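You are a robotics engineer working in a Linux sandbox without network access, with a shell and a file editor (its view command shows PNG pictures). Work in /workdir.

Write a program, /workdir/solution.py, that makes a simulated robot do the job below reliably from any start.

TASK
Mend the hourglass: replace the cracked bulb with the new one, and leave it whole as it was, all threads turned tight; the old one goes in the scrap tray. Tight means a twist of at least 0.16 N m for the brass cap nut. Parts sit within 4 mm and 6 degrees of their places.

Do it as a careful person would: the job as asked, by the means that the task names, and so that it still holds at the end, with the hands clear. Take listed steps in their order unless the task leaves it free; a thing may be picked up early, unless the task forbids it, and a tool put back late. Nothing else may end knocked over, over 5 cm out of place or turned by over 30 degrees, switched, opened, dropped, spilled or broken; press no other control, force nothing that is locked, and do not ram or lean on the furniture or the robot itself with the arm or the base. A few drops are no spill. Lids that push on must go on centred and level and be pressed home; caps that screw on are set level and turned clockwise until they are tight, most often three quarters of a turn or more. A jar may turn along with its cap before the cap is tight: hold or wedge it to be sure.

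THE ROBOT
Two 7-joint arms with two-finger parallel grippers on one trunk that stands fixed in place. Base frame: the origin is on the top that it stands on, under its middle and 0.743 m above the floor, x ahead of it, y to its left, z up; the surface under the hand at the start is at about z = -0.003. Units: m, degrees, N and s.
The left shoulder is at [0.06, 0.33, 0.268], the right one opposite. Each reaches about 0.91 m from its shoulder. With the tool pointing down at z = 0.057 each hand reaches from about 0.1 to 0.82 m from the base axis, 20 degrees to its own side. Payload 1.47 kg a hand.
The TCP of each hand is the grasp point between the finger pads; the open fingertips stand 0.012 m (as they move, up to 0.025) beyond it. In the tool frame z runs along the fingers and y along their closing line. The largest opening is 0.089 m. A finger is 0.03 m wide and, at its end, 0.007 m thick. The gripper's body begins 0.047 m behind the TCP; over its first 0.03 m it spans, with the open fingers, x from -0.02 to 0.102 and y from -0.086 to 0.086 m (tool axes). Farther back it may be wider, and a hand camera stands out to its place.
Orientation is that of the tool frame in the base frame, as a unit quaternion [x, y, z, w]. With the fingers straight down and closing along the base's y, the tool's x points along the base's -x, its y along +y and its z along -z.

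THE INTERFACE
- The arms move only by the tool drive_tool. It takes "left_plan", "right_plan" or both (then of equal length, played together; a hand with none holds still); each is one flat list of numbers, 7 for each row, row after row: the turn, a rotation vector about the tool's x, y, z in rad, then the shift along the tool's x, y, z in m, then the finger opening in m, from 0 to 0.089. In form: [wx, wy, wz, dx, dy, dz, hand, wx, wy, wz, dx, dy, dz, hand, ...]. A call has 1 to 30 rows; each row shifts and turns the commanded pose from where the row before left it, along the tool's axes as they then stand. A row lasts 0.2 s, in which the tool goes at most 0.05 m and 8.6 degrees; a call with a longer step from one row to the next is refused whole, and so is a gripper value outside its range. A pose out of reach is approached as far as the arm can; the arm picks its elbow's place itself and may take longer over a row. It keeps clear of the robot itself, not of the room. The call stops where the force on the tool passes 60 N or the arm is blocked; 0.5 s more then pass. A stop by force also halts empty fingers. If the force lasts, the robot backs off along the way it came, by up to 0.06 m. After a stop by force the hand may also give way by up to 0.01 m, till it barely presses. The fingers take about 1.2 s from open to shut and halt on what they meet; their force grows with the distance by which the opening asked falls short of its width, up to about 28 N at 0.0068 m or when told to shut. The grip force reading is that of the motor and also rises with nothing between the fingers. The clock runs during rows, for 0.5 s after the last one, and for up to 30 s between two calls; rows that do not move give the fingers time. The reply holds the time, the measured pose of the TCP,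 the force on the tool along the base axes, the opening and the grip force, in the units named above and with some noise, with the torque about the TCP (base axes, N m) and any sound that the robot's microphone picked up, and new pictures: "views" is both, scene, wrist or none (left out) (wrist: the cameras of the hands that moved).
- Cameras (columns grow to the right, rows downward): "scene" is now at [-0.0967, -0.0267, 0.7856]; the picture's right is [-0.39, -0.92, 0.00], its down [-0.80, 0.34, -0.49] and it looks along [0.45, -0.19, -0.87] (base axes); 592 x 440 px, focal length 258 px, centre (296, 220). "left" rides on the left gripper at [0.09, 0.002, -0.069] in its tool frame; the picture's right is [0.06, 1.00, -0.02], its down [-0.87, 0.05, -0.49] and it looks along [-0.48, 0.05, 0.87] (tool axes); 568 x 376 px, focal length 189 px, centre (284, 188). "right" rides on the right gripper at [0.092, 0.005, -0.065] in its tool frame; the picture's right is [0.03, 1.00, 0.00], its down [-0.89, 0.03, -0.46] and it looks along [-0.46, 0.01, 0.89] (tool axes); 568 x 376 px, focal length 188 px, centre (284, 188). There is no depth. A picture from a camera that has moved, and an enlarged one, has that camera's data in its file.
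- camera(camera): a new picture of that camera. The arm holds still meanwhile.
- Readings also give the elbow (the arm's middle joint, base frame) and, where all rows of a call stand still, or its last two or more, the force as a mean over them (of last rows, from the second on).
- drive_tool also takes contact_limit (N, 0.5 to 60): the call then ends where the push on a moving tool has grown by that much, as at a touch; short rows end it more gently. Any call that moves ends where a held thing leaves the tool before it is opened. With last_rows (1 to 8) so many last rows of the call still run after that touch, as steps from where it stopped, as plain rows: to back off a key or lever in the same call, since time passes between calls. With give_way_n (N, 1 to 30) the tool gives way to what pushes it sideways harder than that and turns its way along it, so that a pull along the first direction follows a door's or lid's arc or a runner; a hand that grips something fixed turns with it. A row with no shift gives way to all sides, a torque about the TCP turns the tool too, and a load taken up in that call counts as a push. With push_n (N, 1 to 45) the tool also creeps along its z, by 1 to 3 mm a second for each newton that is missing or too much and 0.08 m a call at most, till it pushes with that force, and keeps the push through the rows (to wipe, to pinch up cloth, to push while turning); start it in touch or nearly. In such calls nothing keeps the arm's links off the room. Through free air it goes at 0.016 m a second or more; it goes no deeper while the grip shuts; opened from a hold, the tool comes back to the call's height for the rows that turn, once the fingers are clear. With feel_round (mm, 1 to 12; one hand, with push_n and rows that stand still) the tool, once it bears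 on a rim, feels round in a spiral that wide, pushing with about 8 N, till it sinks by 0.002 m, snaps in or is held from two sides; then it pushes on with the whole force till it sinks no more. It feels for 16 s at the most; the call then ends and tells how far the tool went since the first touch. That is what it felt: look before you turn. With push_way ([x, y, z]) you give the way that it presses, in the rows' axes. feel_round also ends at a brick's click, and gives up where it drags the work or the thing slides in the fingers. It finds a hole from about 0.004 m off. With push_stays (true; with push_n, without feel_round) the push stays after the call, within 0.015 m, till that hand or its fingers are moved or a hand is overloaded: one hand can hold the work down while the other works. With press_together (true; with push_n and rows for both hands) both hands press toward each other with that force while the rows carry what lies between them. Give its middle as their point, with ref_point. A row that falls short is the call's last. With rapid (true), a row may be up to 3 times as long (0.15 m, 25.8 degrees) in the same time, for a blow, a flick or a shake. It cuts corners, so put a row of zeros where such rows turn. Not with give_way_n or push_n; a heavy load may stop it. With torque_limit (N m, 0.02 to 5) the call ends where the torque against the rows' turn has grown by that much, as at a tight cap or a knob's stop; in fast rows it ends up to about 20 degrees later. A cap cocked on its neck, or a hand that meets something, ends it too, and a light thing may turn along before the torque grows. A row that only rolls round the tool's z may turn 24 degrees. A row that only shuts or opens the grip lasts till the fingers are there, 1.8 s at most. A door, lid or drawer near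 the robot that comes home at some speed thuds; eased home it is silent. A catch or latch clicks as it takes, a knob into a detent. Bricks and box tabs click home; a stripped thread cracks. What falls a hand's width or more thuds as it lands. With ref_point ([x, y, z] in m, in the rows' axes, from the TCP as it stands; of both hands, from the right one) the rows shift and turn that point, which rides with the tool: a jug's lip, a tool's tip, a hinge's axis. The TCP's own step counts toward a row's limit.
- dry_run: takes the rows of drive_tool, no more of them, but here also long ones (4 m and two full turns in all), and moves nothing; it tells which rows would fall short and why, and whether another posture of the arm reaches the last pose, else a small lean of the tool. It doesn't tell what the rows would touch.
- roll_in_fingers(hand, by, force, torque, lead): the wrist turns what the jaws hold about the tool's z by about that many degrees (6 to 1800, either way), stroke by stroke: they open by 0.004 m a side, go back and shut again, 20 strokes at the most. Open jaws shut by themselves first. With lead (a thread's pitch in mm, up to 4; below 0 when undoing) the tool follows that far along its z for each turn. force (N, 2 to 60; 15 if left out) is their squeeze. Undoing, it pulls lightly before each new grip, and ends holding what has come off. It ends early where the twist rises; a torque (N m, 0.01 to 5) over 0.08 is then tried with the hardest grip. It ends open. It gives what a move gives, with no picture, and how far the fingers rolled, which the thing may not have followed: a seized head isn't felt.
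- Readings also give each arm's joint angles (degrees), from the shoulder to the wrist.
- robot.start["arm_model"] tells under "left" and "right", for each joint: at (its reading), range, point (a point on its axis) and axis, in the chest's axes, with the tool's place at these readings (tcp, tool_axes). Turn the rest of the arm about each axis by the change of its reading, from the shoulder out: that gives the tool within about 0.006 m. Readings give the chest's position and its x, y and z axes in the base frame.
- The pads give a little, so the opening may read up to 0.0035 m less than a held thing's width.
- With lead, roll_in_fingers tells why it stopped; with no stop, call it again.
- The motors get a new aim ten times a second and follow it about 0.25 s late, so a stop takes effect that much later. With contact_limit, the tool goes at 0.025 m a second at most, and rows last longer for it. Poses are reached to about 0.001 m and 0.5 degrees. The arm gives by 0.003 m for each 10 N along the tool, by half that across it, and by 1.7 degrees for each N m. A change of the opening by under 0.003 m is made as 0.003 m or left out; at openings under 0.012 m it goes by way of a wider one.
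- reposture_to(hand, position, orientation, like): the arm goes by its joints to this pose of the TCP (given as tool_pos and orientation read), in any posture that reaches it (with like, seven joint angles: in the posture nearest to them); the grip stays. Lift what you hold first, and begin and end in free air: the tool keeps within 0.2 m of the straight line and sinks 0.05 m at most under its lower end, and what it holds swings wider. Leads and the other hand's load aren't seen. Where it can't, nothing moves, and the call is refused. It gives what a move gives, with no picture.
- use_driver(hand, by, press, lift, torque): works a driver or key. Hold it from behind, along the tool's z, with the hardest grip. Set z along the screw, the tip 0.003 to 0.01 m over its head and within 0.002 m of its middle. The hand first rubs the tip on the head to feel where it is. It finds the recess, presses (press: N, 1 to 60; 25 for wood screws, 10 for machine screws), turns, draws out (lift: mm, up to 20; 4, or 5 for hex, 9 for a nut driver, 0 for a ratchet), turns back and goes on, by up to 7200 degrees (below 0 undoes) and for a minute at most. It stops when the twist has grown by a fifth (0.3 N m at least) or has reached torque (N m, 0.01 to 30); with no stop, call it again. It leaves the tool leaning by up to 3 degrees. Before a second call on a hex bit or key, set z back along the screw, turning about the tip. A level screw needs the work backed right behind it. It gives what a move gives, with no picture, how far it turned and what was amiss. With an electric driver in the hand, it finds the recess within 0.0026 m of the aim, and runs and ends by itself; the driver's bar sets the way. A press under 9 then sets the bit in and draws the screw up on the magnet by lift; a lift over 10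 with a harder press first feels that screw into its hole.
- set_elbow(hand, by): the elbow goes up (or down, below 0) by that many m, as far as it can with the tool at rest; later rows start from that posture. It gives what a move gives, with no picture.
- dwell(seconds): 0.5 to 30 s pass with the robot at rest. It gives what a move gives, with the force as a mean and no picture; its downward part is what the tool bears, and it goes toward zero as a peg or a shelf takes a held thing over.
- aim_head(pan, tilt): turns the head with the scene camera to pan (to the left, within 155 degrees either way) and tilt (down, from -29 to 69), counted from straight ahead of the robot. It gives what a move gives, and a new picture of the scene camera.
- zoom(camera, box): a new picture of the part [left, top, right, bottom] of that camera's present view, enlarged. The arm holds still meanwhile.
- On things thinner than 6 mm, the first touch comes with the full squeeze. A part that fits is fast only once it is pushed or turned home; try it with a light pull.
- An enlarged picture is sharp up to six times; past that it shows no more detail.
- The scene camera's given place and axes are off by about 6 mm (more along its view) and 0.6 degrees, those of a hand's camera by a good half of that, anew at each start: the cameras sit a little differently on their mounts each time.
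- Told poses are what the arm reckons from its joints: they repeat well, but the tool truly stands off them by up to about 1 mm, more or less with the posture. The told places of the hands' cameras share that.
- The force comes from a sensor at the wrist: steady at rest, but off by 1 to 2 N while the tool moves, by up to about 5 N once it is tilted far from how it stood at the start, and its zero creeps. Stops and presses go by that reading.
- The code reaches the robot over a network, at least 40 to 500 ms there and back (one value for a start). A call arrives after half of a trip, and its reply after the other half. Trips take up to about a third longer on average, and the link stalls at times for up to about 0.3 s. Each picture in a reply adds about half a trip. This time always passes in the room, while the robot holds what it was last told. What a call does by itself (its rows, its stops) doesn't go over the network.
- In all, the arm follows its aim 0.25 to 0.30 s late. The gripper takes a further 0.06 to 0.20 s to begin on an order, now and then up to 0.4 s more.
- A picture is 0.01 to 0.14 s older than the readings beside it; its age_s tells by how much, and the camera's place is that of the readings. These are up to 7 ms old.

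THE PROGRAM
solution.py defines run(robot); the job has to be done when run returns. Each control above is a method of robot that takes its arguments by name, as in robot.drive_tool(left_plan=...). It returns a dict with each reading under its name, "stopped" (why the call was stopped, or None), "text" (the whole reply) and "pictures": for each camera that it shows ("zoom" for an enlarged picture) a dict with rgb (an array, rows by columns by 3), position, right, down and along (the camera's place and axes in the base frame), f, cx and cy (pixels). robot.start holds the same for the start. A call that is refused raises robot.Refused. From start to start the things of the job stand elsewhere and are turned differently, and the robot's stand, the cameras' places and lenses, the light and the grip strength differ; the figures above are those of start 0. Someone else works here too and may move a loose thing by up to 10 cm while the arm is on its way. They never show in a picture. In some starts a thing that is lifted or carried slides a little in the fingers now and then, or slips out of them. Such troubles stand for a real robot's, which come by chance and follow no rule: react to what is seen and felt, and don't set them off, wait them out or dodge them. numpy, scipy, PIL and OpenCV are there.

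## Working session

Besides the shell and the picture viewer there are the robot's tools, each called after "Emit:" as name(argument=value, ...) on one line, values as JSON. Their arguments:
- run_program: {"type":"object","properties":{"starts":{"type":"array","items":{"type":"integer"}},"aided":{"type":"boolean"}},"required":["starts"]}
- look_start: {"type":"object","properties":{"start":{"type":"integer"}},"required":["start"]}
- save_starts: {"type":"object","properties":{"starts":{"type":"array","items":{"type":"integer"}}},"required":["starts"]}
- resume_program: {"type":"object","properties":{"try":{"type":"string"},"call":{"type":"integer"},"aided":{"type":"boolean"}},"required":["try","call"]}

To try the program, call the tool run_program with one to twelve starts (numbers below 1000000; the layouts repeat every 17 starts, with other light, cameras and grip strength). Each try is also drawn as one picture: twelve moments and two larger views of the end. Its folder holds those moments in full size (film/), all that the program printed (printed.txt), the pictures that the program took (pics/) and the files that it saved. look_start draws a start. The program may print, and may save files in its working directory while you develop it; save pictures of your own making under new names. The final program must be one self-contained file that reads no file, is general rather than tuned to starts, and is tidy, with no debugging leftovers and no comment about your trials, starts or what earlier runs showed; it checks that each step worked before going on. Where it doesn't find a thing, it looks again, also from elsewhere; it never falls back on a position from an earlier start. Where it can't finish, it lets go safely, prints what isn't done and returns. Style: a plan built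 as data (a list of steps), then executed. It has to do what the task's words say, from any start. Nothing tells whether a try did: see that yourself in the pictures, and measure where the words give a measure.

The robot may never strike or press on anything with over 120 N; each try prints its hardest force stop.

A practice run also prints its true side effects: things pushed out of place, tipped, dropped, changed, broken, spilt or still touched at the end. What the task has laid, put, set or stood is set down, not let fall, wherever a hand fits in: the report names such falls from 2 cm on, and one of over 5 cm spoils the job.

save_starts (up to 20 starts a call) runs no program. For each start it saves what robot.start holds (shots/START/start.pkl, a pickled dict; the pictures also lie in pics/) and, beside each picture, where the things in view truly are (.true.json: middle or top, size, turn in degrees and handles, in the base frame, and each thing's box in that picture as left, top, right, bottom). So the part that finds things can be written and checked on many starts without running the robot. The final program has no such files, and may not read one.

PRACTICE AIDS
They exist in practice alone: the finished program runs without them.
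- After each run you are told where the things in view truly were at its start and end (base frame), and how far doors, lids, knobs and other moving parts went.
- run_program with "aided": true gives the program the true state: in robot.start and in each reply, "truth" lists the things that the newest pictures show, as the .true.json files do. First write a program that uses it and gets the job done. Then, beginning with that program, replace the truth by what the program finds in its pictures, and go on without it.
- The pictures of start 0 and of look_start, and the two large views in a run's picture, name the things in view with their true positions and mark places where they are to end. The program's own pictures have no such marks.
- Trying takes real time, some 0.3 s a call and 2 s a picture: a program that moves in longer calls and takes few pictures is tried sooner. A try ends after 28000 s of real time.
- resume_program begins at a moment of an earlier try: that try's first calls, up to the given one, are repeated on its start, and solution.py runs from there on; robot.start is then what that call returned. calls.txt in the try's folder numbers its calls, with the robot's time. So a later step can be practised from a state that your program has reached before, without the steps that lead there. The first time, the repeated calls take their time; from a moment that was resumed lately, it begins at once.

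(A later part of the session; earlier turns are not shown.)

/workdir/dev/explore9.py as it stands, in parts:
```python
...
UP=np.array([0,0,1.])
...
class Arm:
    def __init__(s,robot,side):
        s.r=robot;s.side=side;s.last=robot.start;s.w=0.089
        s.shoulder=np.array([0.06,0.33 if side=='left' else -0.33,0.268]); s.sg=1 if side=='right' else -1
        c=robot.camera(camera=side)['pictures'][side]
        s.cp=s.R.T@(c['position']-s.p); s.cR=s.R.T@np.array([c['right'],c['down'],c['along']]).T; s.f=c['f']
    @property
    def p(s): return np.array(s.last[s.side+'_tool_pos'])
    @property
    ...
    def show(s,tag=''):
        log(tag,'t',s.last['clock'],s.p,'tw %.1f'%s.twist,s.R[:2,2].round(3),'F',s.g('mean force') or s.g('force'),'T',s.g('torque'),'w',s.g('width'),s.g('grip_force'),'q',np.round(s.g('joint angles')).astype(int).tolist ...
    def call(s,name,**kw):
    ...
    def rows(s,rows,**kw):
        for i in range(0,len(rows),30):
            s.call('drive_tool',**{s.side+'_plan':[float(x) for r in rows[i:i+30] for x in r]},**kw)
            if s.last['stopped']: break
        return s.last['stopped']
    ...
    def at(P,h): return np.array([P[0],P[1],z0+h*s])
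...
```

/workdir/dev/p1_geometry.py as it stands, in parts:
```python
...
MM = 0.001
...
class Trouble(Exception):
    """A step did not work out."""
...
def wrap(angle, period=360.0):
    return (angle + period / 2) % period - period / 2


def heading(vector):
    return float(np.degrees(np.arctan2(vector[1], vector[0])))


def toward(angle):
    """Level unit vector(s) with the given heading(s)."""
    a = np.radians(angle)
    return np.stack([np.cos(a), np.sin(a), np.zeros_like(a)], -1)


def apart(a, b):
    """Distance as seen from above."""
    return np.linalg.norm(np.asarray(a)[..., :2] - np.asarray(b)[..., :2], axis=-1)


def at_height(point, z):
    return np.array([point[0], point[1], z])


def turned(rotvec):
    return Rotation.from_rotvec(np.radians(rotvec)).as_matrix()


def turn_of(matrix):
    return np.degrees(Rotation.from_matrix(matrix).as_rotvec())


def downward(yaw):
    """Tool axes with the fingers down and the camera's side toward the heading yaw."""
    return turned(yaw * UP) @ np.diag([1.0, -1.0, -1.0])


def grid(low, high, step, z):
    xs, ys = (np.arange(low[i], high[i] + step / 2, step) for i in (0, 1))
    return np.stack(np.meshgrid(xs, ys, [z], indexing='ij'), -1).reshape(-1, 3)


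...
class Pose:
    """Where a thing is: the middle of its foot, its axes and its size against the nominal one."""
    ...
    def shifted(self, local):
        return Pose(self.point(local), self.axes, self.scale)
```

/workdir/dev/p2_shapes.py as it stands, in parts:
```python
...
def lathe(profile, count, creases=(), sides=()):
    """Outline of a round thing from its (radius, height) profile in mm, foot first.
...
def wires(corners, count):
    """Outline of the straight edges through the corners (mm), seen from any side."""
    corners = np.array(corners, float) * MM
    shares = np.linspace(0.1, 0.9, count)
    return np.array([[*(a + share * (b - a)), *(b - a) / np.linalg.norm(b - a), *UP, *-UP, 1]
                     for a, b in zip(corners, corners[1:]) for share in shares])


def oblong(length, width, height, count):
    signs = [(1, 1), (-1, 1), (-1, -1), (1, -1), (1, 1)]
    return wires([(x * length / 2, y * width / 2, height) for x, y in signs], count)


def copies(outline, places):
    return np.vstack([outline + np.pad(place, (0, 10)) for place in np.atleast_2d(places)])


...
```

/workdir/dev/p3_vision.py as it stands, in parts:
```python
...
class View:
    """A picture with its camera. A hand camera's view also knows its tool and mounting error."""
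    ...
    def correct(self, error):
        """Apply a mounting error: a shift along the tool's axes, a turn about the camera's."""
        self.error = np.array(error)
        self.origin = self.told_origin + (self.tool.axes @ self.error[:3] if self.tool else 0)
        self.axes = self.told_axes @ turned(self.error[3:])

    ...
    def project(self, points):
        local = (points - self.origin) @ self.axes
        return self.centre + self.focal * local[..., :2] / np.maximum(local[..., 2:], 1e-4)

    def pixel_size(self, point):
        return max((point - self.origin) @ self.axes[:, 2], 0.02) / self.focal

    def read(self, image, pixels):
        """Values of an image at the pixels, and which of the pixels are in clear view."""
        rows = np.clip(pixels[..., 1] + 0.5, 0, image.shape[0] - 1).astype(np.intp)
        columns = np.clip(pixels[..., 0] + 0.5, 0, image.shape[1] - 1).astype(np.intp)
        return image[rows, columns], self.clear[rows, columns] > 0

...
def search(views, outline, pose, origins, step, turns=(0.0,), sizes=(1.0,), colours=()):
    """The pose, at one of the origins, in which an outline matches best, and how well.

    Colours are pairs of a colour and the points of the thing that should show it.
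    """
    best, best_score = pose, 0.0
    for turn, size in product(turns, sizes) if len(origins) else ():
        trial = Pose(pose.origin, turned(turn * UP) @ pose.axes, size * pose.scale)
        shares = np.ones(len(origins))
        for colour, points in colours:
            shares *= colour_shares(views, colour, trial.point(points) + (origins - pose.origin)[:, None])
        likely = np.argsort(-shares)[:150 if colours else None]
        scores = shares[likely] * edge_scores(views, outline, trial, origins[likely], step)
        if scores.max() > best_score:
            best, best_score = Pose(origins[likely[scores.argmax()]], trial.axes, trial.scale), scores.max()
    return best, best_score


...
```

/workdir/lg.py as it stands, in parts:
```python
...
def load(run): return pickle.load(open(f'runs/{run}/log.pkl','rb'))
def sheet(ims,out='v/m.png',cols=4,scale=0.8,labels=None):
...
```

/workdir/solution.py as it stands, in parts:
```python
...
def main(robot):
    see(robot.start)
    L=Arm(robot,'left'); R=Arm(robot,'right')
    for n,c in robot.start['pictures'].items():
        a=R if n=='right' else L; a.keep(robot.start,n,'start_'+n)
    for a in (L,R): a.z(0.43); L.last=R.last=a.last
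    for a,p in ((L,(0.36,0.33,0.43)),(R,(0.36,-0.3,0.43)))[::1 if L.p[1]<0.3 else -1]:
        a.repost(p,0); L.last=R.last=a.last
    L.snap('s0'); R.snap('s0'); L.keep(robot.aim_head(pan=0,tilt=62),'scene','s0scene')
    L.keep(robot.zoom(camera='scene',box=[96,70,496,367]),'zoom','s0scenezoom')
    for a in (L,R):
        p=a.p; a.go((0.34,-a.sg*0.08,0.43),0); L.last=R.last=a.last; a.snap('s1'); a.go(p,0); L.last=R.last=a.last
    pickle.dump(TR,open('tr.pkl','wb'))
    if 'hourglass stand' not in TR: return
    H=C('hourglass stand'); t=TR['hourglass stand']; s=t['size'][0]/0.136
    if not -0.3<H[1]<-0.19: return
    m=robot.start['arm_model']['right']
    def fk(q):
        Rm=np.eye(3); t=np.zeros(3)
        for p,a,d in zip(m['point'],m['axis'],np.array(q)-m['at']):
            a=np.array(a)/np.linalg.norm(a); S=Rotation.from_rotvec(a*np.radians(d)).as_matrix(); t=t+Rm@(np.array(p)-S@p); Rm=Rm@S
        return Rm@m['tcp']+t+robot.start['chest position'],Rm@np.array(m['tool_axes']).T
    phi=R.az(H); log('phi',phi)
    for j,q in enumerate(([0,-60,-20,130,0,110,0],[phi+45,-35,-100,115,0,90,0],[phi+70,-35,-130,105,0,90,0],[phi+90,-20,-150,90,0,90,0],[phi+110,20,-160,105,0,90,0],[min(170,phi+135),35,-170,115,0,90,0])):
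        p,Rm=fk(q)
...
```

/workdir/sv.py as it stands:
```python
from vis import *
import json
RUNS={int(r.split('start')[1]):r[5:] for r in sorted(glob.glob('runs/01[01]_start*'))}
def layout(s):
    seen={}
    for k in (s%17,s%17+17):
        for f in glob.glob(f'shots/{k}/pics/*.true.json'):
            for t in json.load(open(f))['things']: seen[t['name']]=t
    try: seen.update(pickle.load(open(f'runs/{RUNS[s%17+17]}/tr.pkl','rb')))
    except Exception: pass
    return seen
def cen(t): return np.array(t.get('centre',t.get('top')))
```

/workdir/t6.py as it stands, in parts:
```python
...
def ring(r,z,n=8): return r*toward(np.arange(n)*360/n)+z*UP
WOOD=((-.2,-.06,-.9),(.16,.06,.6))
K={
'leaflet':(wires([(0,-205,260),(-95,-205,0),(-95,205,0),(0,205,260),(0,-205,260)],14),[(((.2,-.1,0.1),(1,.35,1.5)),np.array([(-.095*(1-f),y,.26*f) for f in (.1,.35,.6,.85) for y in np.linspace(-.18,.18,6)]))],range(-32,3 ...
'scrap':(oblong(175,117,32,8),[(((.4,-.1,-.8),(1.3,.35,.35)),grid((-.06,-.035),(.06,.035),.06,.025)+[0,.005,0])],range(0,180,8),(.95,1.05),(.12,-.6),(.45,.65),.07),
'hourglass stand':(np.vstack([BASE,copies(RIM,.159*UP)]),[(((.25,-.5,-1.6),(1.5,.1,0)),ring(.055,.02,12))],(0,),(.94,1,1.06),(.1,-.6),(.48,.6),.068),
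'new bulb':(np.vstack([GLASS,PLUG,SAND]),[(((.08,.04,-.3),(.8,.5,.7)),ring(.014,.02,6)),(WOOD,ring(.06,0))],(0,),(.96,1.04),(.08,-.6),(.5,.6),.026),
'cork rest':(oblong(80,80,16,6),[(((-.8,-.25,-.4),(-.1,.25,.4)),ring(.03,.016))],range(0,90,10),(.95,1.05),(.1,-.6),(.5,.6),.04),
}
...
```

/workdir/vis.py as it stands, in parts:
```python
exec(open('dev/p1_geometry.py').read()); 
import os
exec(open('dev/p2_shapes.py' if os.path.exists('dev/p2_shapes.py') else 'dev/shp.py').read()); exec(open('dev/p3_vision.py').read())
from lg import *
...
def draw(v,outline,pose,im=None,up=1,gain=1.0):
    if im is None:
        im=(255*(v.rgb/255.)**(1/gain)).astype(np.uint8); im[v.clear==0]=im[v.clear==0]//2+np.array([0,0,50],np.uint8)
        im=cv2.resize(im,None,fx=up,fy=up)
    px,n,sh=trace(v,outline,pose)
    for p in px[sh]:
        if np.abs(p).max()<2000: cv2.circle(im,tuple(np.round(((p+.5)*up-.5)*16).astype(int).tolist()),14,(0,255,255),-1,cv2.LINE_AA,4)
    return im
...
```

```bash
cd /workdir && sed -i 's/likely = np.argsort(-shares)\[:150 if colours else None\]/likely = np.flatnonzero(shares > 0.3 * shares.max())/; s/        if scores.max() > best_score:\n            best, best_score = Pose(origins\[likely/XX/' dev/p3_vision.py && python3 - <<'EOF'
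s=open('dev/p3_vision.py').read()
s=s.replace("for turn, size in product(turns, sizes) if len(origins) else ():","for turn, size in product(turns, sizes):")
s=s.replace('''        likely = np.flatnonzero(shares > 0.3 * shares.max())
''','''        if not shares.any():
            continue
        likely = np.flatnonzero(shares > 0.3 * shares.max())
''')
open('dev/p3_vision.py','w').write(s)
s=open('t6.py').read()
s=s.replace("ring(.055,.02,12))]","ring(.055,.02,12)),(WOOD,ring(.1,0))]").replace("ring(.03,.016))]","ring(.03,.016)),(WOOD,ring(.075,0))]").replace("WOOD=((-.2,","WOOD=((-.15,").replace("range(-32,33,4),(.95,1.05)","range(-32,33,4),(.95,1.05,1.15)")
open('t6.py','w').write(s)
EOF
python3 -c "
from sv import *
print([(layout(s).get('leaflet',{}).get('size'),layout(s).get('scrap tray',{}).get('size'),layout(s).get('aloe plant',{}).get('size')) for s in range(17)])" &
time python3 t6.py s0,s0scene; wait
```

```text
[([0.401, 0.184, 0.254], [0.192, 0.13, 0.033], None), ([0.396, 0.182, 0.25], [0.187, 0.122, 0.03], [0.216, 0.158, 0.248]), ([0.407, 0.187, 0.257], [0.188, 0.119, 0.031], [0.216, 0.158, 0.248]), ([0.391, 0.179, 0.247], None, [0.216, 0.158, 0.248]), (None, None, None), ([0.417, 0.191, 0.264], [0.173, 0.115, 0.031], None), ([0.407, 0.186, 0.257], [0.173, 0.118, 0.032], None), ([0.407, 0.187, 0.257], [0.177, 0.111, 0.032], [0.216, 0.158, 0.248]), ([0.442, 0.203, 0.279], [0.177, 0.111, 0.034], [0.216, 0.158, 0.248]), ([0.407, 0.187, 0.257], None, [0.216, 0.158, 0.248]), ([0.435, 0.2, 0.275], [0.189, 0.117, 0.031], None), ([0.402, 0.184, 0.254], [0.19, 0.118, 0.031], None), ([0.405, 0.186, 0.256], [0.176, 0.111, 0.03], None), ([0.414, 0.19, 0.262], [0.19, 0.12, 0.03], None), ([0.406, 0.186, 0.257], [0.18, 0.119, 0.031], None), ([0.424, 0.195, 0.268], [0.178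, 0.121, 0.034], [0.216, 0.158, 0.248]), ([0.401, 0.184, 0.253], [0.186, 0.125, 0.034], [0.216, 0.158, 0.248])]
17 leaf 0.56/0.15   3 | scra 0.63/0.09  10 | hour 0.23/0.04   1 | new  0.21/0.02   2 | cork 0.56/0.10   2
18 leaf 0.49/0.17  10 | scra 0.81/0.12   1 | hour 0.21/0.03   2 | new  0.18/0.10   2 | cork 0.40/0.07   8
19 leaf 0.42/0.09  14 | scra 0.70/0.07   5 | hour 0.22/0.02   7 | new  0.26/0.03   3 | cork 0.38/0.10   1
20 leaf 0.43/0.13  24 | scra 0.61/0.12   5 | hour 0.18/0.03  12 | new  0.13/0.02  16 | cork 0.32/0.03   9
21 leaf 0.44/0.13   ? | scra 0.51/0.23  19 | hour 0.14/0.02  13 | new  0.14/0.05   6 | cork 0.29/0.13   ?
22 leaf 0.39/0.10  20 | scra 0.64/0.09   3 | hour 0.22/0.02   3 | new  0.21/0.02   8 | cork 0.41/0.06   5
23 leaf 0.43/0.13  41 | scra 0.71/0.10  11 | hour 0.21/0.03  12 | new  0.17/0.04   6 | cork 0.29/0.10   7
24 leaf 0.45/0.13  14 | scra 0.44/0.14  15 | hour 0.24/0.02   4 | new  0.30/0.08   2 | cork 0.17/0.10   4
25 leaf 0.52/0.16  11 | scra 0.45/0.22  16 | hour 0.14/0.03   5 | new  0.19/0.06   5 | cork 0.18/0.15  17
26 leaf 0.45/0.11   9 | scra 0.65/0.09  11 | hour 0.16/0.02   5 | new  0.28/0.05   3 | cork 0.56/0.10   3
27 leaf 0.50/0.17  13 | scra 0.53/0.16  11 | hour 0.10/0.01  11 | new  0.17/0.04   6 | cork 0.26/0.11   4
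28 leaf 0.54/0.14  14 | scra 0.60/0.09   2 | hour 0.21/0.01   5 | new  0.21/0.07   8 | cork 0.40/0.18   6
29 leaf 0.61/0.14  10 | scra 0.60/0.15   6 | hour 0.24/0.02   5 | new  0.21/0.04   5 | cork 0.44/0.11   8
30 leaf 0.55/0.18  37 | scra 0.67/0.07  10 | hour 0.20/0.03   4 | new  0.13/0.04  10 | cork 0.51/0.03   5
31 leaf 0.40/0.09   2 | scra 0.43/0.07   7 | hour 0.23/0.02   6 | new  0.12/0.04   3 | cork 0.16/0.14   ?
32 leaf 0.41/0.13   6 | scra 0.64/0.07   4 | hour 0.22/0.02   5 | new  0.11/0.04  11 | cork 0.50/0.14   2
33 leaf 0.50/0.13   7 | scra 0.57/0.07   8 | hour 0.19/0.03   3 | new  0.13/0.02  10 | cork 0.41/0.01   4
 0 leaf 0.53/0.21   3 | scra 0.60/0.13   6 | hour 0.20/0.03   5 | new  0.18/0.04   2 | cork 0.43/0.11   6
 1 leaf 0.53/0.14   9 | scra 0.58/0.10   1 | hour 0.23/0.04   5 | new  0.20/0.06   6 | cork 0.35/0.06   1
 8 leaf 0.42/0.18   8 | scra 0.38/0.12  27 | hour 0.13/0.02   9 | new  0.16/0.07  17 | cork 0.29/0.20   4
 9 leaf 0.42/0.09   9 | scra 0.78/0.10   1 | hour 0.15/0.03   5 | new  0.32/0.02   3 | cork 0.53/0.09   3
10 leaf 0.45/0.17  39 | scra 0.63/0.08  11 | hour 0.26/0.02   5 | new  0.25/0.02   4 | cork 0.47/0.11   6
14 leaf 0.55/0.14   2 | scra 0.33/0.12  31 | hour 0.21/0.02   8 | new  0.12/0.04   4 | cork 0.22/0.18   ?
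real	2m35.484s
user	2m32.337s
sys	0m1.244s
```

```bash
cd /workdir && cat > t7.py <<'EOF'
import sys; sys.argv=['','none']
exec(open('t6.py').read().split('tags=')[0])
ims=[]
for s in (23,30):
    vs=[V(c) for c in load(RUNS[s]) if c['tag'] in('s0','s0scene')]; o,col,tu,sz,lo,hi,r=K['leaflet']
    p,sc=search(vs,o,Pose(0*UP,np.eye(3)),grid(lo,hi,.012,-.006),.012,tu,sz,col); print(p.origin,p.yaw,p.scale,layout(s)['leaflet'])
    p,sc=fit(vs,o,p,xy=.01,yaw=3,scale=.05,spread=.008); print(p.origin,p.yaw,p.scale,sc)
    ims+=[draw(v,o,p) for v in vs]
sheet(ims,cols=3,scale=.9)
EOF
python3 t7.py
```

```text
[ 0.522  0.268 -0.006] -8.0 1.05 {'name': 'leaflet', 'centre': [0.482, 0.275, 0.119], 'size': [0.407, 0.186, 0.257], 'yaw': -93.0, 'tilt': 0, 'foot_top_z': [-0.009, 0.248]}
[ 0.52270449  0.26976019 -0.006     ] -7.107536913900107 1.0421218370864216 0.30637076911820293
[ 0.606  0.016 -0.006] 15.999999999999996 1.05 {'name': 'leaflet', 'centre': [0.572, 0.002, 0.124], 'size': [0.414, 0.19, 0.262], 'yaw': -82.0, 'tilt': 0, 'foot_top_z': [-0.007, 0.255]}
[ 0.60090323  0.01429865 -0.006     ] 15.845436080985275 1.047368482432093 0.42490258161382255
```

View /workdir/v/m.png

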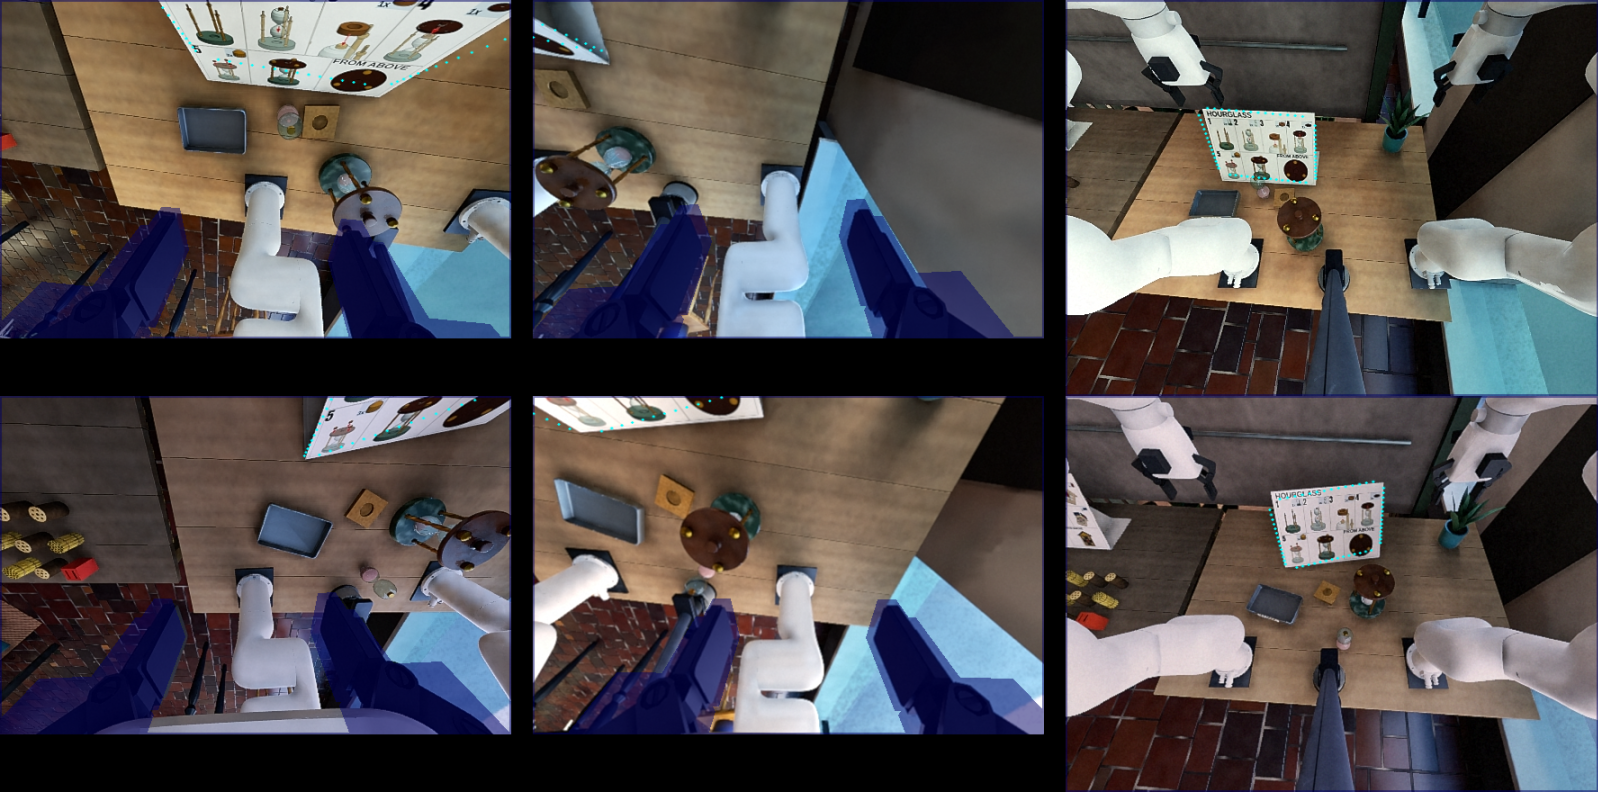

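```bash
cd /workdir && sed -n '/^def run/,$p' runs/007_start27/solution.py | cut -c1-260; cut -c1-230 runs/007_start27/printed.txt | head -42; grep -n "pull" runs/008_start14/solution.py | cut -c1-300
```

```text
def run(robot):
    t0=time.time()
    a=Arm(robot,'right'); l=Arm(robot,'left')
    N=[np.array(x) for x in ([0.3712,-0.1166,0],[0.2762,-0.1066,0],[0.315,-0.194,0])]
    l.move([0.35,0.3,0.44])
    n=N[0]; R=Rz(180+34)@DOWN
    a.call('reposture_to',hand='right',position=[n[0],n[1],0.32],orientation=list(Rot.from_matrix(R).as_quat()),like=[34,-20,0,125,0,75,0])
    a.move([n[0],n[1],0.25],R,w=0.035); a.snap(); 
    def meas(tag,k=6):
        TT=[a.g('torque')]
        for j in range(k): a.call('dwell',seconds=0.5); TT.append(a.g('torque'))
        TT=np.array(TT)
        print(tag,'yaw %.1f'%np.degrees(np.arctan2(-a.R[1,0],-a.R[0,0])),a.g('mean force'),TT.mean(0).round(3),TT.std(0).round(3),TT[:,2],a.g('width'),a.g('grip_force'),[ (t['yaw']) for t in a.last.get('truth',[]) if t['name'] in ('hourglass stand','brass cap 
    meas('free')
    a.move([n[0],n[1],0.178+0.0265],R,contact_limit=5)
    a.grip(0.0); meas('gripped')
    def step(d,k):
        for i in range(k):
            a.rows([[0,0,np.radians(d),0,0,0,0]]); meas(d)
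    step(5,10); step(-5,8)
    a.grip(0.035); a.move(a.p+[0,0,0.04])
    n=N[1]
    a.move([n[0],n[1],0.25],R);a.move([n[0],n[1],0.178+0.0265],R,contact_limit=5)
    a.call('roll_in_fingers',hand='right',by=360,force=15,lead=1.0,torque=0.25); a.show('roll'); meas('after',1)
    a.w=0.035;a.move(a.p+[0,0,0.04])
    print(time.time()-t0)
free yaw -145.8 [-0.01, -0.06, 0.19] [ 0.011 -0.003  0.   ] [0.01  0.007 0.   ] [0. 0. 0. 0. 0. 0. 0.] 0.0348 0.1 [-66.0, -66.0, -66.0, -66.0] []
gripped yaw -146.3 [-0.41, 1.12, 0.18] [0.014 0.029 0.029] [0.049 0.03  0.03 ] [ 0.08 -0.01  0.06  0.04  0.01  0.01  0.01] 0.0208 27.6 [-66.0, -67.0, -66.0, -66.0] []
5 yaw -151.0 [0.19, -0.07, 0.14] [-0.026  0.011  0.057] [0.037 0.044 0.043] [0.15 0.03 0.05 0.01 0.05 0.03 0.08] 0.0208 28.0 [-66.0, -72.0, -66.0, -66.0] []
5 yaw -156.2 [0.07, -0.1, 0.26] [ 0.004 -0.001  0.071] [0.068 0.02  0.076] [ 0.21  0.08 -0.01  0.01  0.01  0.15  0.05] 0.0208 27.7 [-66.0, -77.0, -66.0, -66.0] []
5 yaw -161.1 [0.02, -0.35, -0.01] [0.034 0.02  0.077] [0.054 0.022 0.06 ] [0.18 0.07 0.12 0.02 0.12 0.02 0.01] 0.0212 28.3 [-66.0, -78.0, -66.0, -66.0] []
5 yaw -166.1 [0.04, -0.31, 0.0] [0.021 0.009 0.047] [0.051 0.036 0.059] [ 0.15  0.    0.09  0.09 -0.03  0.02  0.01] 0.0212 28.4 [-66.0, -78.0, -66.0, -66.0] []
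5 yaw -171.1 [0.09, -0.15, -0.11] [0.009 0.023 0.026] [0.043 0.028 0.05 ] [ 0.08  0.05  0.06  0.04  0.04 -0.01 -0.08] 0.0212 28.2 [-66.0, -78.0, -66.0, -66.0] []
5 yaw -176.3 [-0.26, -0.41, 0.16] [-0.004 -0.017 -0.004] [0.01  0.013 0.027] [ 0.04 -0.04  0.02 -0.02 -0.03 -0.01  0.01] 0.0208 28.0 [-66.0, -78.0, -66.0, -66.0] []
5 yaw 178.9 [0.05, -0.25, 0.06] [ 0.027  0.007 -0.037] [0.052 0.031 0.034] [ 0.01 -0.02 -0.08 -0.06 -0.03  0.   -0.08] 0.0204 27.7 [-66.0, -77.0, -66.0, -66.0] []
5 yaw 173.8 [0.3, -0.29, 0.1] [0.033 0.001 0.011] [0.031 0.025 0.038] [ 0.08  0.04  0.    0.   -0.01 -0.05  0.02] 0.0208 28.4 [-66.0, -77.0, -66.0, -66.0] []
5 yaw 168.8 [-0.86, -0.12, 0.04] [-0.006  0.023  0.08 ] [0.046 0.023 0.037] [0.15 0.09 0.03 0.05 0.09 0.05 0.1 ] 0.0208 28.3 [-66.0, -78.0, -66.0, -66.0] []
5 yaw 163.8 [0.48, -0.35, 0.16] [ 0.019 -0.027  0.066] [0.03  0.03  0.058] [0.19 0.05 0.03 0.02 0.02 0.11 0.04] 0.0212 28.0 [-66.0, -78.0, -66.0, -66.0] []
-5 yaw 168.6 [-0.88, 0.1, 0.02] [0.    0.017 0.031] [0.052 0.022 0.032] [-0.03  0.01  0.04  0.03  0.05  0.04  0.08] 0.0208 28.3 [-66.0, -78.0, -66.0, -66.0] []
-5 yaw 173.7 [0.72, 0.04, 0.19] [ 0.026 -0.033 -0.044] [0.043 0.022 0.057] [-0.17 -0.05 -0.03  0.01  0.   -0.01 -0.06] 0.0208 28.0 [-66.0, -78.0, -66.0, -66.0] []
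-5 yaw 178.5 [0.24, 0.06, 0.24] [ 0.003  0.021 -0.047] [0.036 0.039 0.051] [-0.15 -0.07 -0.04 -0.04  0.02  0.   -0.05] 0.0204 27.3 [-66.0, -74.0, -66.0, -66.0] []
-5 yaw -176.4 [0.13, -0.01, 0.02] [ 0.034  0.017 -0.039] [0.061 0.029 0.031] [-0.07  0.02 -0.07 -0.02 -0.02 -0.06 -0.05] 0.0204 28.0 [-66.0, -68.0, -66.0, -66.0] []
-5 yaw -171.3 [0.06, 0.01, 0.08] [0.017 0.023 0.003] [0.026 0.027 0.022] [-0.01  0.01 -0.03  0.03 -0.02  0.01  0.03] 0.0208 28.3 [-66.0, -63.0, -66.0, -66.0] []
-5 yaw -166.3 [0.03, 0.12, -0.06] [ 0.024  0.01  -0.011] [0.007 0.008 0.006] [-0.02  0.   -0.01 -0.01 -0.01 -0.01 -0.02] 0.0208 28.4 [-66.0, -58.0, -66.0, -66.0] []
-5 yaw -161.1 [0.12, -0.15, -0.1] [ 0.029  0.013 -0.009] [0.012 0.007 0.008] [-0.02  0.   -0.01  0.   -0.02  0.   -0.01] 0.0208 27.8 [-66.0, -53.0, -66.0, -66.0] []
-5 yaw -156.5 [0.05, -0.1, 0.07] [0.054 0.01  0.003] [0.007 0.008 0.01 ] [-0.02  0.01  0.01  0.    0.01  0.01  0.  ] 0.0208 28.0 [-66.0, -48.0, -66.0, -66.0] []
roll t 224.2 p [ 0.2762 -0.1067  0.2032] yaw 34.4 z [-0.0013 -0.0025] F [0.2, -0.2, -0.1] T [0.04, 0.02, 0.0] w 0.0316 0.0 q [-6.3, -43.9, 45.2, 147.2, 31.5, 70.1, 163.4] stop None ['fingers rolled: 360.0', 'strokes: 3']
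after yaw 34.4 [0.2, -0.25, -0.2] [ 0.05   0.035 -0.005] [0.01  0.015 0.005] [ 0.   -0.01] 0.0316 0.1 [-66.0, -48.0, -81.0, -66.0] []
643.5654287338257
```

```bash
cd /workdir && cat > dev/p4_things.py <<'EOF'
# ---------------------------------------------------------------- things
# The room that a thing takes up is a set of upright cylinders: x, y, radius, bottom, top.
# A colour is a pair of bounds on the tint (see View.tint).

WOOD = (-0.15, -0.06, -0.9), (0.16, 0.06, 0.6)
WHITE = (0.2, -0.1, 0.1), (1.0, 0.35, 1.5)
STEEL = (0.4, -0.1, -0.8), (1.3, 0.35, 0.35)
GREEN = (0.25, -0.5, -1.6), (1.5, 0.1, 0.0)
TEAL = (0.7, -0.7, -1.3), (2.0, 0.0, 0.0)
PINK = (0.08, 0.04, -0.3), (0.8, 0.5, 0.7)
CORK = (-0.8, -0.25, -0.4), (-0.1, 0.25, 0.4)

MAST = np.array([(0.0, 0.0, 0.03, 0.0, 1.0), (0.0, 0.0, 0.06, -0.02, 0.05)])


def placed(bulk, origins, yaws):
    """A set of cylinders, stood at each of the origins with that heading."""
    yaws = np.asarray(yaws, float)[..., None]
    centres = np.asarray(origins)[..., None, :] + bulk[:, :1] * toward(yaws) + bulk[:, 1:2] * toward(yaws + 90)
    return np.concatenate([centres[..., :2], bulk[:, 2:] + centres[..., 2:] * [0, 1, 1]], -1)


def drum(radius, top, bottom=0.0, at=(0.0, 0.0)):
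    return np.array([(at[0], at[1], radius, bottom, top)])


def ball(point, radius):
    return drum(radius, point[2] + radius, point[2] - radius, point)


def gap(bodies, obstacles):
    """For each set of cylinders, the smallest gap to the obstacles."""
    a, b = bodies[..., None, :], obstacles
    level = apart(a, b) - a[..., 2] - b[:, 2]
    return np.maximum(level, np.maximum(a[..., 3] - b[:, 4], b[:, 3] - a[..., 4])).min((-1, -2))


def ring(radius, height, count=8):
    return radius * toward(np.arange(count) * 360 / count) + height * UP


@dataclass(eq=False)
class Thing:
    name: str
    outline: np.ndarray
    bulk: np.ndarray
    turns: tuple = (0,)                # headings to try when looking for it
    colours: tuple = ()                # pairs of a colour and the points that show it
    width: float = 0.0                 # what the fingers close on
    grip: float = 0.0                  # height of the fingertips over its foot when they hold it
    seat: np.ndarray = None            # its place in the stand
    mounted: bool = False
    pose: Pose = None

    @property
    def body(self):
        return placed(self.bulk * self.pose.scale, self.pose.origin, self.pose.yaw)

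    @property
    def top(self):
        return self.pose.point(self.bulk[:, 4].max() * UP)


def make_leaflet():
    face = [(0, -205, 259), (-94, -205, 0), (-94, 205, 0), (0, 205, 259), (0, -205, 259)]
    paper = np.array([(0.094 * (up - 1), y, 0.259 * up)
                      for up in (0.05, 0.35, 0.65, 0.9) for y in np.linspace(-0.19, 0.19, 6)])
    bulk = [drum(0.028, top, at=(x, y)) for y in np.linspace(-0.19, 0.19, 11)
            for x, top in ((-0.072, 0.12), (-0.035, 0.21), (0.0, 0.265), (0.06, 0.16))]
    return Thing('leaflet', wires(face, 14), np.vstack(bulk), range(-32, 33, 4), [(WHITE, paper)])


def make_plant():
    pot = lathe([(0, 0), (40, 0), (48, 90), (0, 90)], 24, creases=[2], sides=[1.3, 1.7])
    return Thing('plant', pot, drum(0.125, 0.3), colours=[(TEAL, np.vstack([ring(0.025, 0.02), ring(0.03, 0.06)]))])


def make_tray():
    return Thing('scrap tray', oblong(178, 114, 32, 8), np.vstack([drum(0.078, 0.035, at=(x, 0)) for x in (-0.04, 0.04)]),
                 range(0, 180, 8), [(STEEL, grid((-0.06, -0.03), (0.06, 0.03), 0.06, 0.025))])


def make_cork_rest():
    return Thing('cork rest', oblong(80, 80, 16, 6), drum(0.055, 0.018), range(0, 90, 10),
                 [(CORK, ring(0.03, 0.016)), (WOOD, ring(0.075, 0.0))])


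def make_stand():
    return Thing('stand', np.vstack([BASE, copies(RIM, PLATE_SEAT * UP)]), drum(STAND_RADIUS, STUD_TOP),
                 colours=[(GREEN, ring(0.055, 0.02, 12)), (WOOD, ring(0.1, 0.0))])


def make_bulb(name, mounted):
    colours = () if mounted else [(PINK, ring(0.014, 0.02, 6)), (WOOD, ring(0.06, 0.0))]
    return Thing(name, np.vstack([GLASS, PLUG, SAND]), drum(0.027, 0.135), colours=colours,
                 width=0.052, grip=0.097, seat=SOCKET_FLOOR * UP, mounted=mounted)


def make_collar():
    return Thing('cork collar', COLLAR, drum(0.018, 0.011), width=0.036, grip=0.0025,
                 seat=(SOCKET_FLOOR + COLLAR_SEAT) * UP, mounted=True)


def make_plate():
    return Thing('top plate', np.vstack([RIM, KNOB, HOLES]), drum(STAND_RADIUS, KNOB_TOP), range(-60, 60, 3),
                 width=0.024, grip=PLATE_HEIGHT + 0.003, seat=PLATE_SEAT * UP, mounted=True)


def make_nut(post):
    return Thing('cap nut', NUT, drum(0.01, 0.0165), width=0.0196, grip=0.002,
                 seat=post + (PLATE_SEAT + PLATE_HEIGHT) * UP, mounted=True)


EOF
cat > dev/p5_arm.py <<'EOF'
# ---------------------------------------------------------------- arms
# A hand that points down is placed by its TCP and its twist: the heading of its camera's side,
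# counted from the line that runs from the shoulder through the TCP.

ROW_SHIFT, ROW_TURN, ROW_ROLL, ROWS_IN_A_CALL = 0.04, 8.0, 23.9, 30
TWISTS = np.arange(-160.0, 161.0, 8.0)
CLEARANCE = 0.015
CEILING = 0.43
LOOKOUT = np.array([0.0, -31.0, 0.0, 113.0, 0.0, 98.0, 0.0])


class Link:
    """The robot, with its latest readings."""

    def __init__(self, robot):
        self.robot = robot
        self.readings = dict(robot.start)

    def call(self, control, **arguments):
        plain = {name: np.asarray(value).tolist() for name, value in arguments.items()}
        try:
            reply = getattr(self.robot, control)(**plain)
        except self.robot.Refused as refusal:
            raise Trouble(f'the robot refused {control} ({refusal})') from refusal
        self.readings.update(reply)
        return reply

    def scene_view(self):
        return View(self.call('aim_head', pan=0, tilt=62)['pictures']['scene'])


class Chain:
    """The joints and links of an arm."""

    def __init__(self, model, chest):
        self.rest = np.array(model['at'])
        self.low, self.high = np.transpose(model['range']) + [[8], [-8]]
        self.pivots = np.array(model['point']) + chest
        self.spindles = np.array(model['axis']) / np.linalg.norm(model['axis'], axis=1, keepdims=True)
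        self.tool = Pose(np.array(model['tcp']) + chest, turned(turn_of(np.transpose(model['tool_axes']))))

    def forward(self, joints):
        """The tool's pose, and a point on each joint's axis and its direction."""
        link, pivots, spindles = Pose(np.zeros(3), np.eye(3)), [], []
        turns = turned(self.spindles * (joints - self.rest)[:, None])
        for pivot, spindle, turn in zip(self.pivots, self.spindles, turns):
            pivots.append(link.point(pivot))
            spindles.append(link.axes @ spindle)
            link = link.carrying(Pose(pivot - turn @ pivot, turn))
        return link.carrying(self.tool), np.array(pivots), np.array(spindles)

    def solve(self, goal, joints):
        """Joint angles near the given ones that bring the tool to a pose, or None."""
        for _ in range(60):
            tool, pivots, spindles = self.forward(joints)
            miss = np.concatenate([goal.origin - tool.origin, 0.2 * np.radians(turn_of(goal.axes @ tool.axes.T))])
            if np.linalg.norm(miss) < MM:
                return joints
            slopes = np.hstack([np.cross(spindles, tool.origin - pivots), 0.2 * spindles])
            move = np.degrees(slopes @ np.linalg.solve(slopes.T @ slopes + 1e-3 * np.eye(6), miss))
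            joints = np.clip(joints + move * min(1, 20 / np.abs(move).max()), self.low, self.high)
        return None

    def body(self, joints):
        """The room that the arm takes up, from its foot to its fingers."""
        tool, (_, shoulder, upper, elbow, wrist, _, flange), spindles = self.forward(joints)
        bulge = shoulder + 0.06 * spindles[1]
        hand = [((0, 0, 0), 0.022), ((0, 0, -0.06), 0.04), ((0.08, 0, -0.08), 0.035), ((0, 0, -0.13), 0.05)]
        return np.vstack([drum(0.068, shoulder[2] + 0.05, -0.02, shoulder), drum(0.1, 0.02, -0.02, shoulder),
                          *(ball(point, 0.055) for point in np.linspace(bulge, upper, 4)), ball(elbow, 0.09),
                          *(ball(point, 0.07) for point in np.linspace(elbow, wrist, 5)[1:]), ball(flange, 0.05),
                          *(ball(tool.point(point), radius) for point, radius in hand)])


class Arm:
    def __init__(self, link, side):
        self.link, self.side = link, side
        self.chain = Chain(link.readings['arm_model'][side], link.readings['chest position'])
        self.shoulder = self.chain.pivots[1]
        self.opening = 0.088
        self.mount_error = np.zeros(6)
        self.first_view = View(link.readings['pictures'][side], self.tool, self.opening)
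        self.load = None               # the thing in the fingers
        self.held = None               # its pose in the tool's frame

    # ---- where it is

    def reading(self, name):
        return np.array(self.link.readings[f'{self.side}_{name}'], float)

    @property
    def position(self):
        return self.reading('tool_pos')

    @property
    def tool(self):
        return Pose(self.position, Rotation.from_quat(self.reading('orientation')).as_matrix())

    @property
    def twist(self):
        return self.twist_for(self.position, self.tool.yaw)

    @property
    def body(self):
        return self.chain.body(self.reading('joint angles'))

    def azimuth(self, point):
        return heading(point - self.shoulder)

    def twist_for(self, point, yaw):
        return wrap(yaw - self.azimuth(point))

    def pose_for(self, point, twist):
        return Pose(point, downward(self.azimuth(point) + twist))

    def reach(self, height):
        """How far from the shoulder the TCP gets at this height, pointing down."""
        return 0.076 + np.sqrt(0.63 ** 2 - (height + 0.247 - self.shoulder[2]) ** 2)

    def hand_bulk(self):
        """The room that the hand and its load take up when it points down, counted from the TCP."""
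        half = (self.load.width if self.load else self.opening) / 2
        pairs = [(half + 0.003, 0.016, 0.02, -0.025), (half + 0.014, 0.022, 0.05, 0.012), (0.035, 0.032, 0.11, 0.047)]
        bulk = [drum(radius, top, bottom, (0, side * y)) for y, radius, top, bottom in pairs for side in (-1, 1)]
        bulk += [drum(0.046, 0.3, 0.06), drum(0.036, 0.115, 0.047, (0.078, 0))]
        if self.load:
            bulk.append(placed(self.load.bulk * self.held.scale, -self.held.origin[2] * UP, 0))
        return np.vstack(bulk)

    def room(self, points, twists, obstacles):
        """The gap between the hand and the obstacles at these places and twists."""
        return gap(placed(self.hand_bulk(), points, self.azimuth(points) + twists), obstacles)

    # ---- seeing

    def view(self, points=None, margin=0.0):
        """A picture from the hand's camera, enlarged around the points if there are any."""
        if points is None:
            picture = self.link.call('camera', camera=self.side)['pictures'][self.side]
        else:
            camera = self.first_view
            camera.correct(self.mount_error)
            points = camera.tool.point((points - self.position) @ self.tool.axes)
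            size = np.array(camera.clear.shape[::-1])
            pixels = np.clip(camera.project(points), 0, size)
            span = np.ptp(pixels, axis=0) + 2.4 * margin / camera.pixel_size(points.mean(0))
            half = size / 2 * np.clip((span / size).max(), 1 / 6, 1)
            middle = np.clip((pixels.min(0) + pixels.max(0)) / 2, half, size - half)
            box = np.round([*middle - half, *middle + half]).astype(int)
            picture = self.link.call('zoom', camera=self.side, box=box)['pictures']['zoom']
        return View(picture, self.tool, float(self.reading('width')), self.mount_error)

    # ---- moving

    def row(self, turn=(0, 0, 0), shift=(0, 0, 0)):
        return np.round([*np.radians(turn), *shift, self.opening], 7)

    def rows_through(self, poses):
        steps = [pose.seen_from(before) for before, pose in zip([self.tool, *poses], poses)]
        return [self.row(turn_of(step.axes), step.origin) for step in steps]

    def play(self, rows, **options):
        """Run the rows; gives why the robot stopped short, or None."""
        for first in range(0, len(rows), ROWS_IN_A_CALL):
            plan = {f'{self.side}_plan': np.ravel(rows[first:first + ROWS_IN_A_CALL])}
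            stopped = self.link.call('drive_tool', **plan, **options)['stopped']
            self.track_load()
            if stopped:
                return stopped
        return None

    def move(self, poses):
        stopped = self.play(self.rows_through(poses))
        if stopped or np.linalg.norm(self.position - poses[-1].origin) > 8 * MM:
            raise Trouble(f'the {self.side} arm fell short ({stopped or "out of reach"})')

    def line(self, goal, step=ROW_SHIFT):
        """Poses on the straight way to a pose that is turned nearly as the tool is."""
        count = int(np.linalg.norm(goal.origin - self.position) / step) + 1
        return [Pose(point, goal.axes) for point in np.linspace(self.position, goal.origin, count + 1)[1:]]

    def settle(self, goal):
        """Take out what is left between the tool and a pose close by."""
        for _ in range(2):
            miss = goal.seen_from(self.tool)
            if np.linalg.norm(miss.origin) > 0.3 * MM or np.linalg.norm(turn_of(miss.axes)) > 0.4:
                self.move(self.line(goal))

    def creep(self, height, limit, step):
        """Go straight up or down to a height, or till something is met; tells whether it was."""
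        for _ in range(4):
            start = self.position
            rows = self.rows_through(self.line(Pose(at_height(start, height), self.tool.axes), step))
            if not self.play(rows, contact_limit=limit):
                return False
            if abs(self.position[2] - start[2]) < 1.5 * MM:
                break
        return True

    def roll(self, by, rise=0.0, rate=ROW_ROLL):
        """Rows that raise the twist by an angle while the tool rises."""
        count = max(int(np.ceil(abs(by) / rate)), 1)
        return [self.row((0, 0, -by / count), (0, 0, -rise / count))] * count

    def course(self, stops):
        """Places and twists, one for each row, that swing about the shoulder through the stops."""
        polar = [(self.azimuth(point), min(apart(point, self.shoulder), self.reach(point[2])), point[2], twist)
                 for point, twist in stops]
        steps = []
        for start, end in zip(np.array(polar), np.array(polar[1:])):
            swing, out, rise, twist = end - start
            length = np.linalg.norm([np.radians(swing) * max(start[1], end[1]), out, rise])
            count = int(max(length / ROW_SHIFT, abs(swing) / ROW_TURN)) + 1
            rest = swing + twist - np.clip(swing + twist, -ROW_TURN * count, ROW_TURN * count)
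            arrived = end - [0, 0, 0, rest]
            steps += [*np.linspace(start, arrived, count + 1)[1:],
                      *np.linspace(arrived, end, int(np.ceil(abs(rest) / ROW_ROLL)) + 1)[1:]]
        azimuths, radii, heights, twists = np.transpose(steps)
        return at_height(self.shoulder, 0) + radii[:, None] * toward(azimuths) + heights[:, None] * UP, twists

    def travel(self, goal, twist, obstacles):
        """Rise as far as needed to clear the obstacles, go across and come down to the goal."""
        start, first = self.position, self.twist
        ends = np.array([at_height(start, CEILING), at_height(goal, CEILING)])
        needed = min(CLEARANCE, self.room(ends, np.array([first, twist]), obstacles).min() - MM)
        lowest = max(min(start[2], CEILING), goal[2])
        for height in np.arange(lowest, max(lowest, CEILING) + 0.01, 0.012):
            a, b = at_height(start, height), at_height(goal, height)
            detours = [[(via, first), (via, twist)] for via in (a, b, (a + b) / 2, (a + b) / 2 + [0.1, 0, 0])]
            for detour in [[], *detours]:
                across = [(a, first), *detour, (b, twist)]
                if self.room(*self.course(across), obstacles).min() >= needed:
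                    way = self.course([(start, first), *across, (goal, twist)])
                    return self.move([self.pose_for(*step) for step in zip(*way)])
        raise Trouble('there is no clear way for the hand')

    def reposture(self, joints):
        tool = self.chain.forward(joints)[0]
        stopped = self.link.call('reposture_to', hand=self.side, position=tool.origin, like=joints,
                                 orientation=Rotation.from_matrix(tool.axes).as_quat())['stopped']
        if stopped:
            raise Trouble(f'the {self.side} arm fell short ({stopped})')

    def room_on_way(self, joints, obstacles):
        """The gap between the arm and the obstacles on its way to these joint angles."""
        way = np.linspace(self.reading('joint angles'), joints, 9)[1:]
        return gap(np.array([self.chain.body(step)[3:] for step in way]), obstacles).min()

    def can_follow(self, poses):
        reply = self.link.call('dry_run', **{f'{self.side}_plan': np.ravel(self.rows_through(poses))})
        return 'fall short' not in reply['text']

    # ---- holding

    def fingers(self, opening):
        """Rows that bring the fingers to an opening."""
        self.opening = opening
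        return [self.row()] * 2

    def pinches(self, thing):
        return abs(self.reading('width') - thing.width * thing.pose.scale) < 2.5 * MM + 0.04 * thing.width

    def close_on(self, thing):
        self.play(self.fingers(0.0))
        if not self.pinches(thing):
            raise Trouble(f'the fingers missed the {thing.name}')

    def carry(self, thing):
        self.load, self.held, thing.mounted = thing, thing.pose.seen_from(self.tool), False

    def track_load(self):
        thing = self.load
        if thing:
            thing.pose = self.tool.carrying(self.held)
            if self.reading('width') < 0.6 * thing.width:
                self.load = None
                raise Trouble(f'the {thing.name} slipped out of the fingers')

    def let_go(self):
        self.load = None
        if self.opening == 0.0:
            self.play(self.fingers(min(float(self.reading('width')) + 0.013, 0.088)))


EOF
python3 - <<'EOF'
s=open('dev/p1_geometry.py').read()
s=s.replace('''    return float(np.degrees(np.arctan2(vector[1], vector[0])))''','''    return np.degrees(np.arctan2(vector[..., 1], vector[..., 0]))''')
s=s.replace('''        return Pose(self.point(local), self.axes, self.scale)
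''','''        return Pose(self.point(local), self.axes, self.scale)

    def carrying(self, local):
        return Pose(self.point(local.origin), self.axes @ local.axes, local.scale)

    def seen_from(self, frame):
        return Pose((self.origin - frame.origin) @ frame.axes, frame.axes.T @ self.axes, self.scale)

    def upright(self, height):
        return Pose(at_height(self.origin, height), turned(self.yaw * UP), self.scale)
''')
open('dev/p1_geometry.py','w').write(s)
EOF
```

```text
(no output)
```

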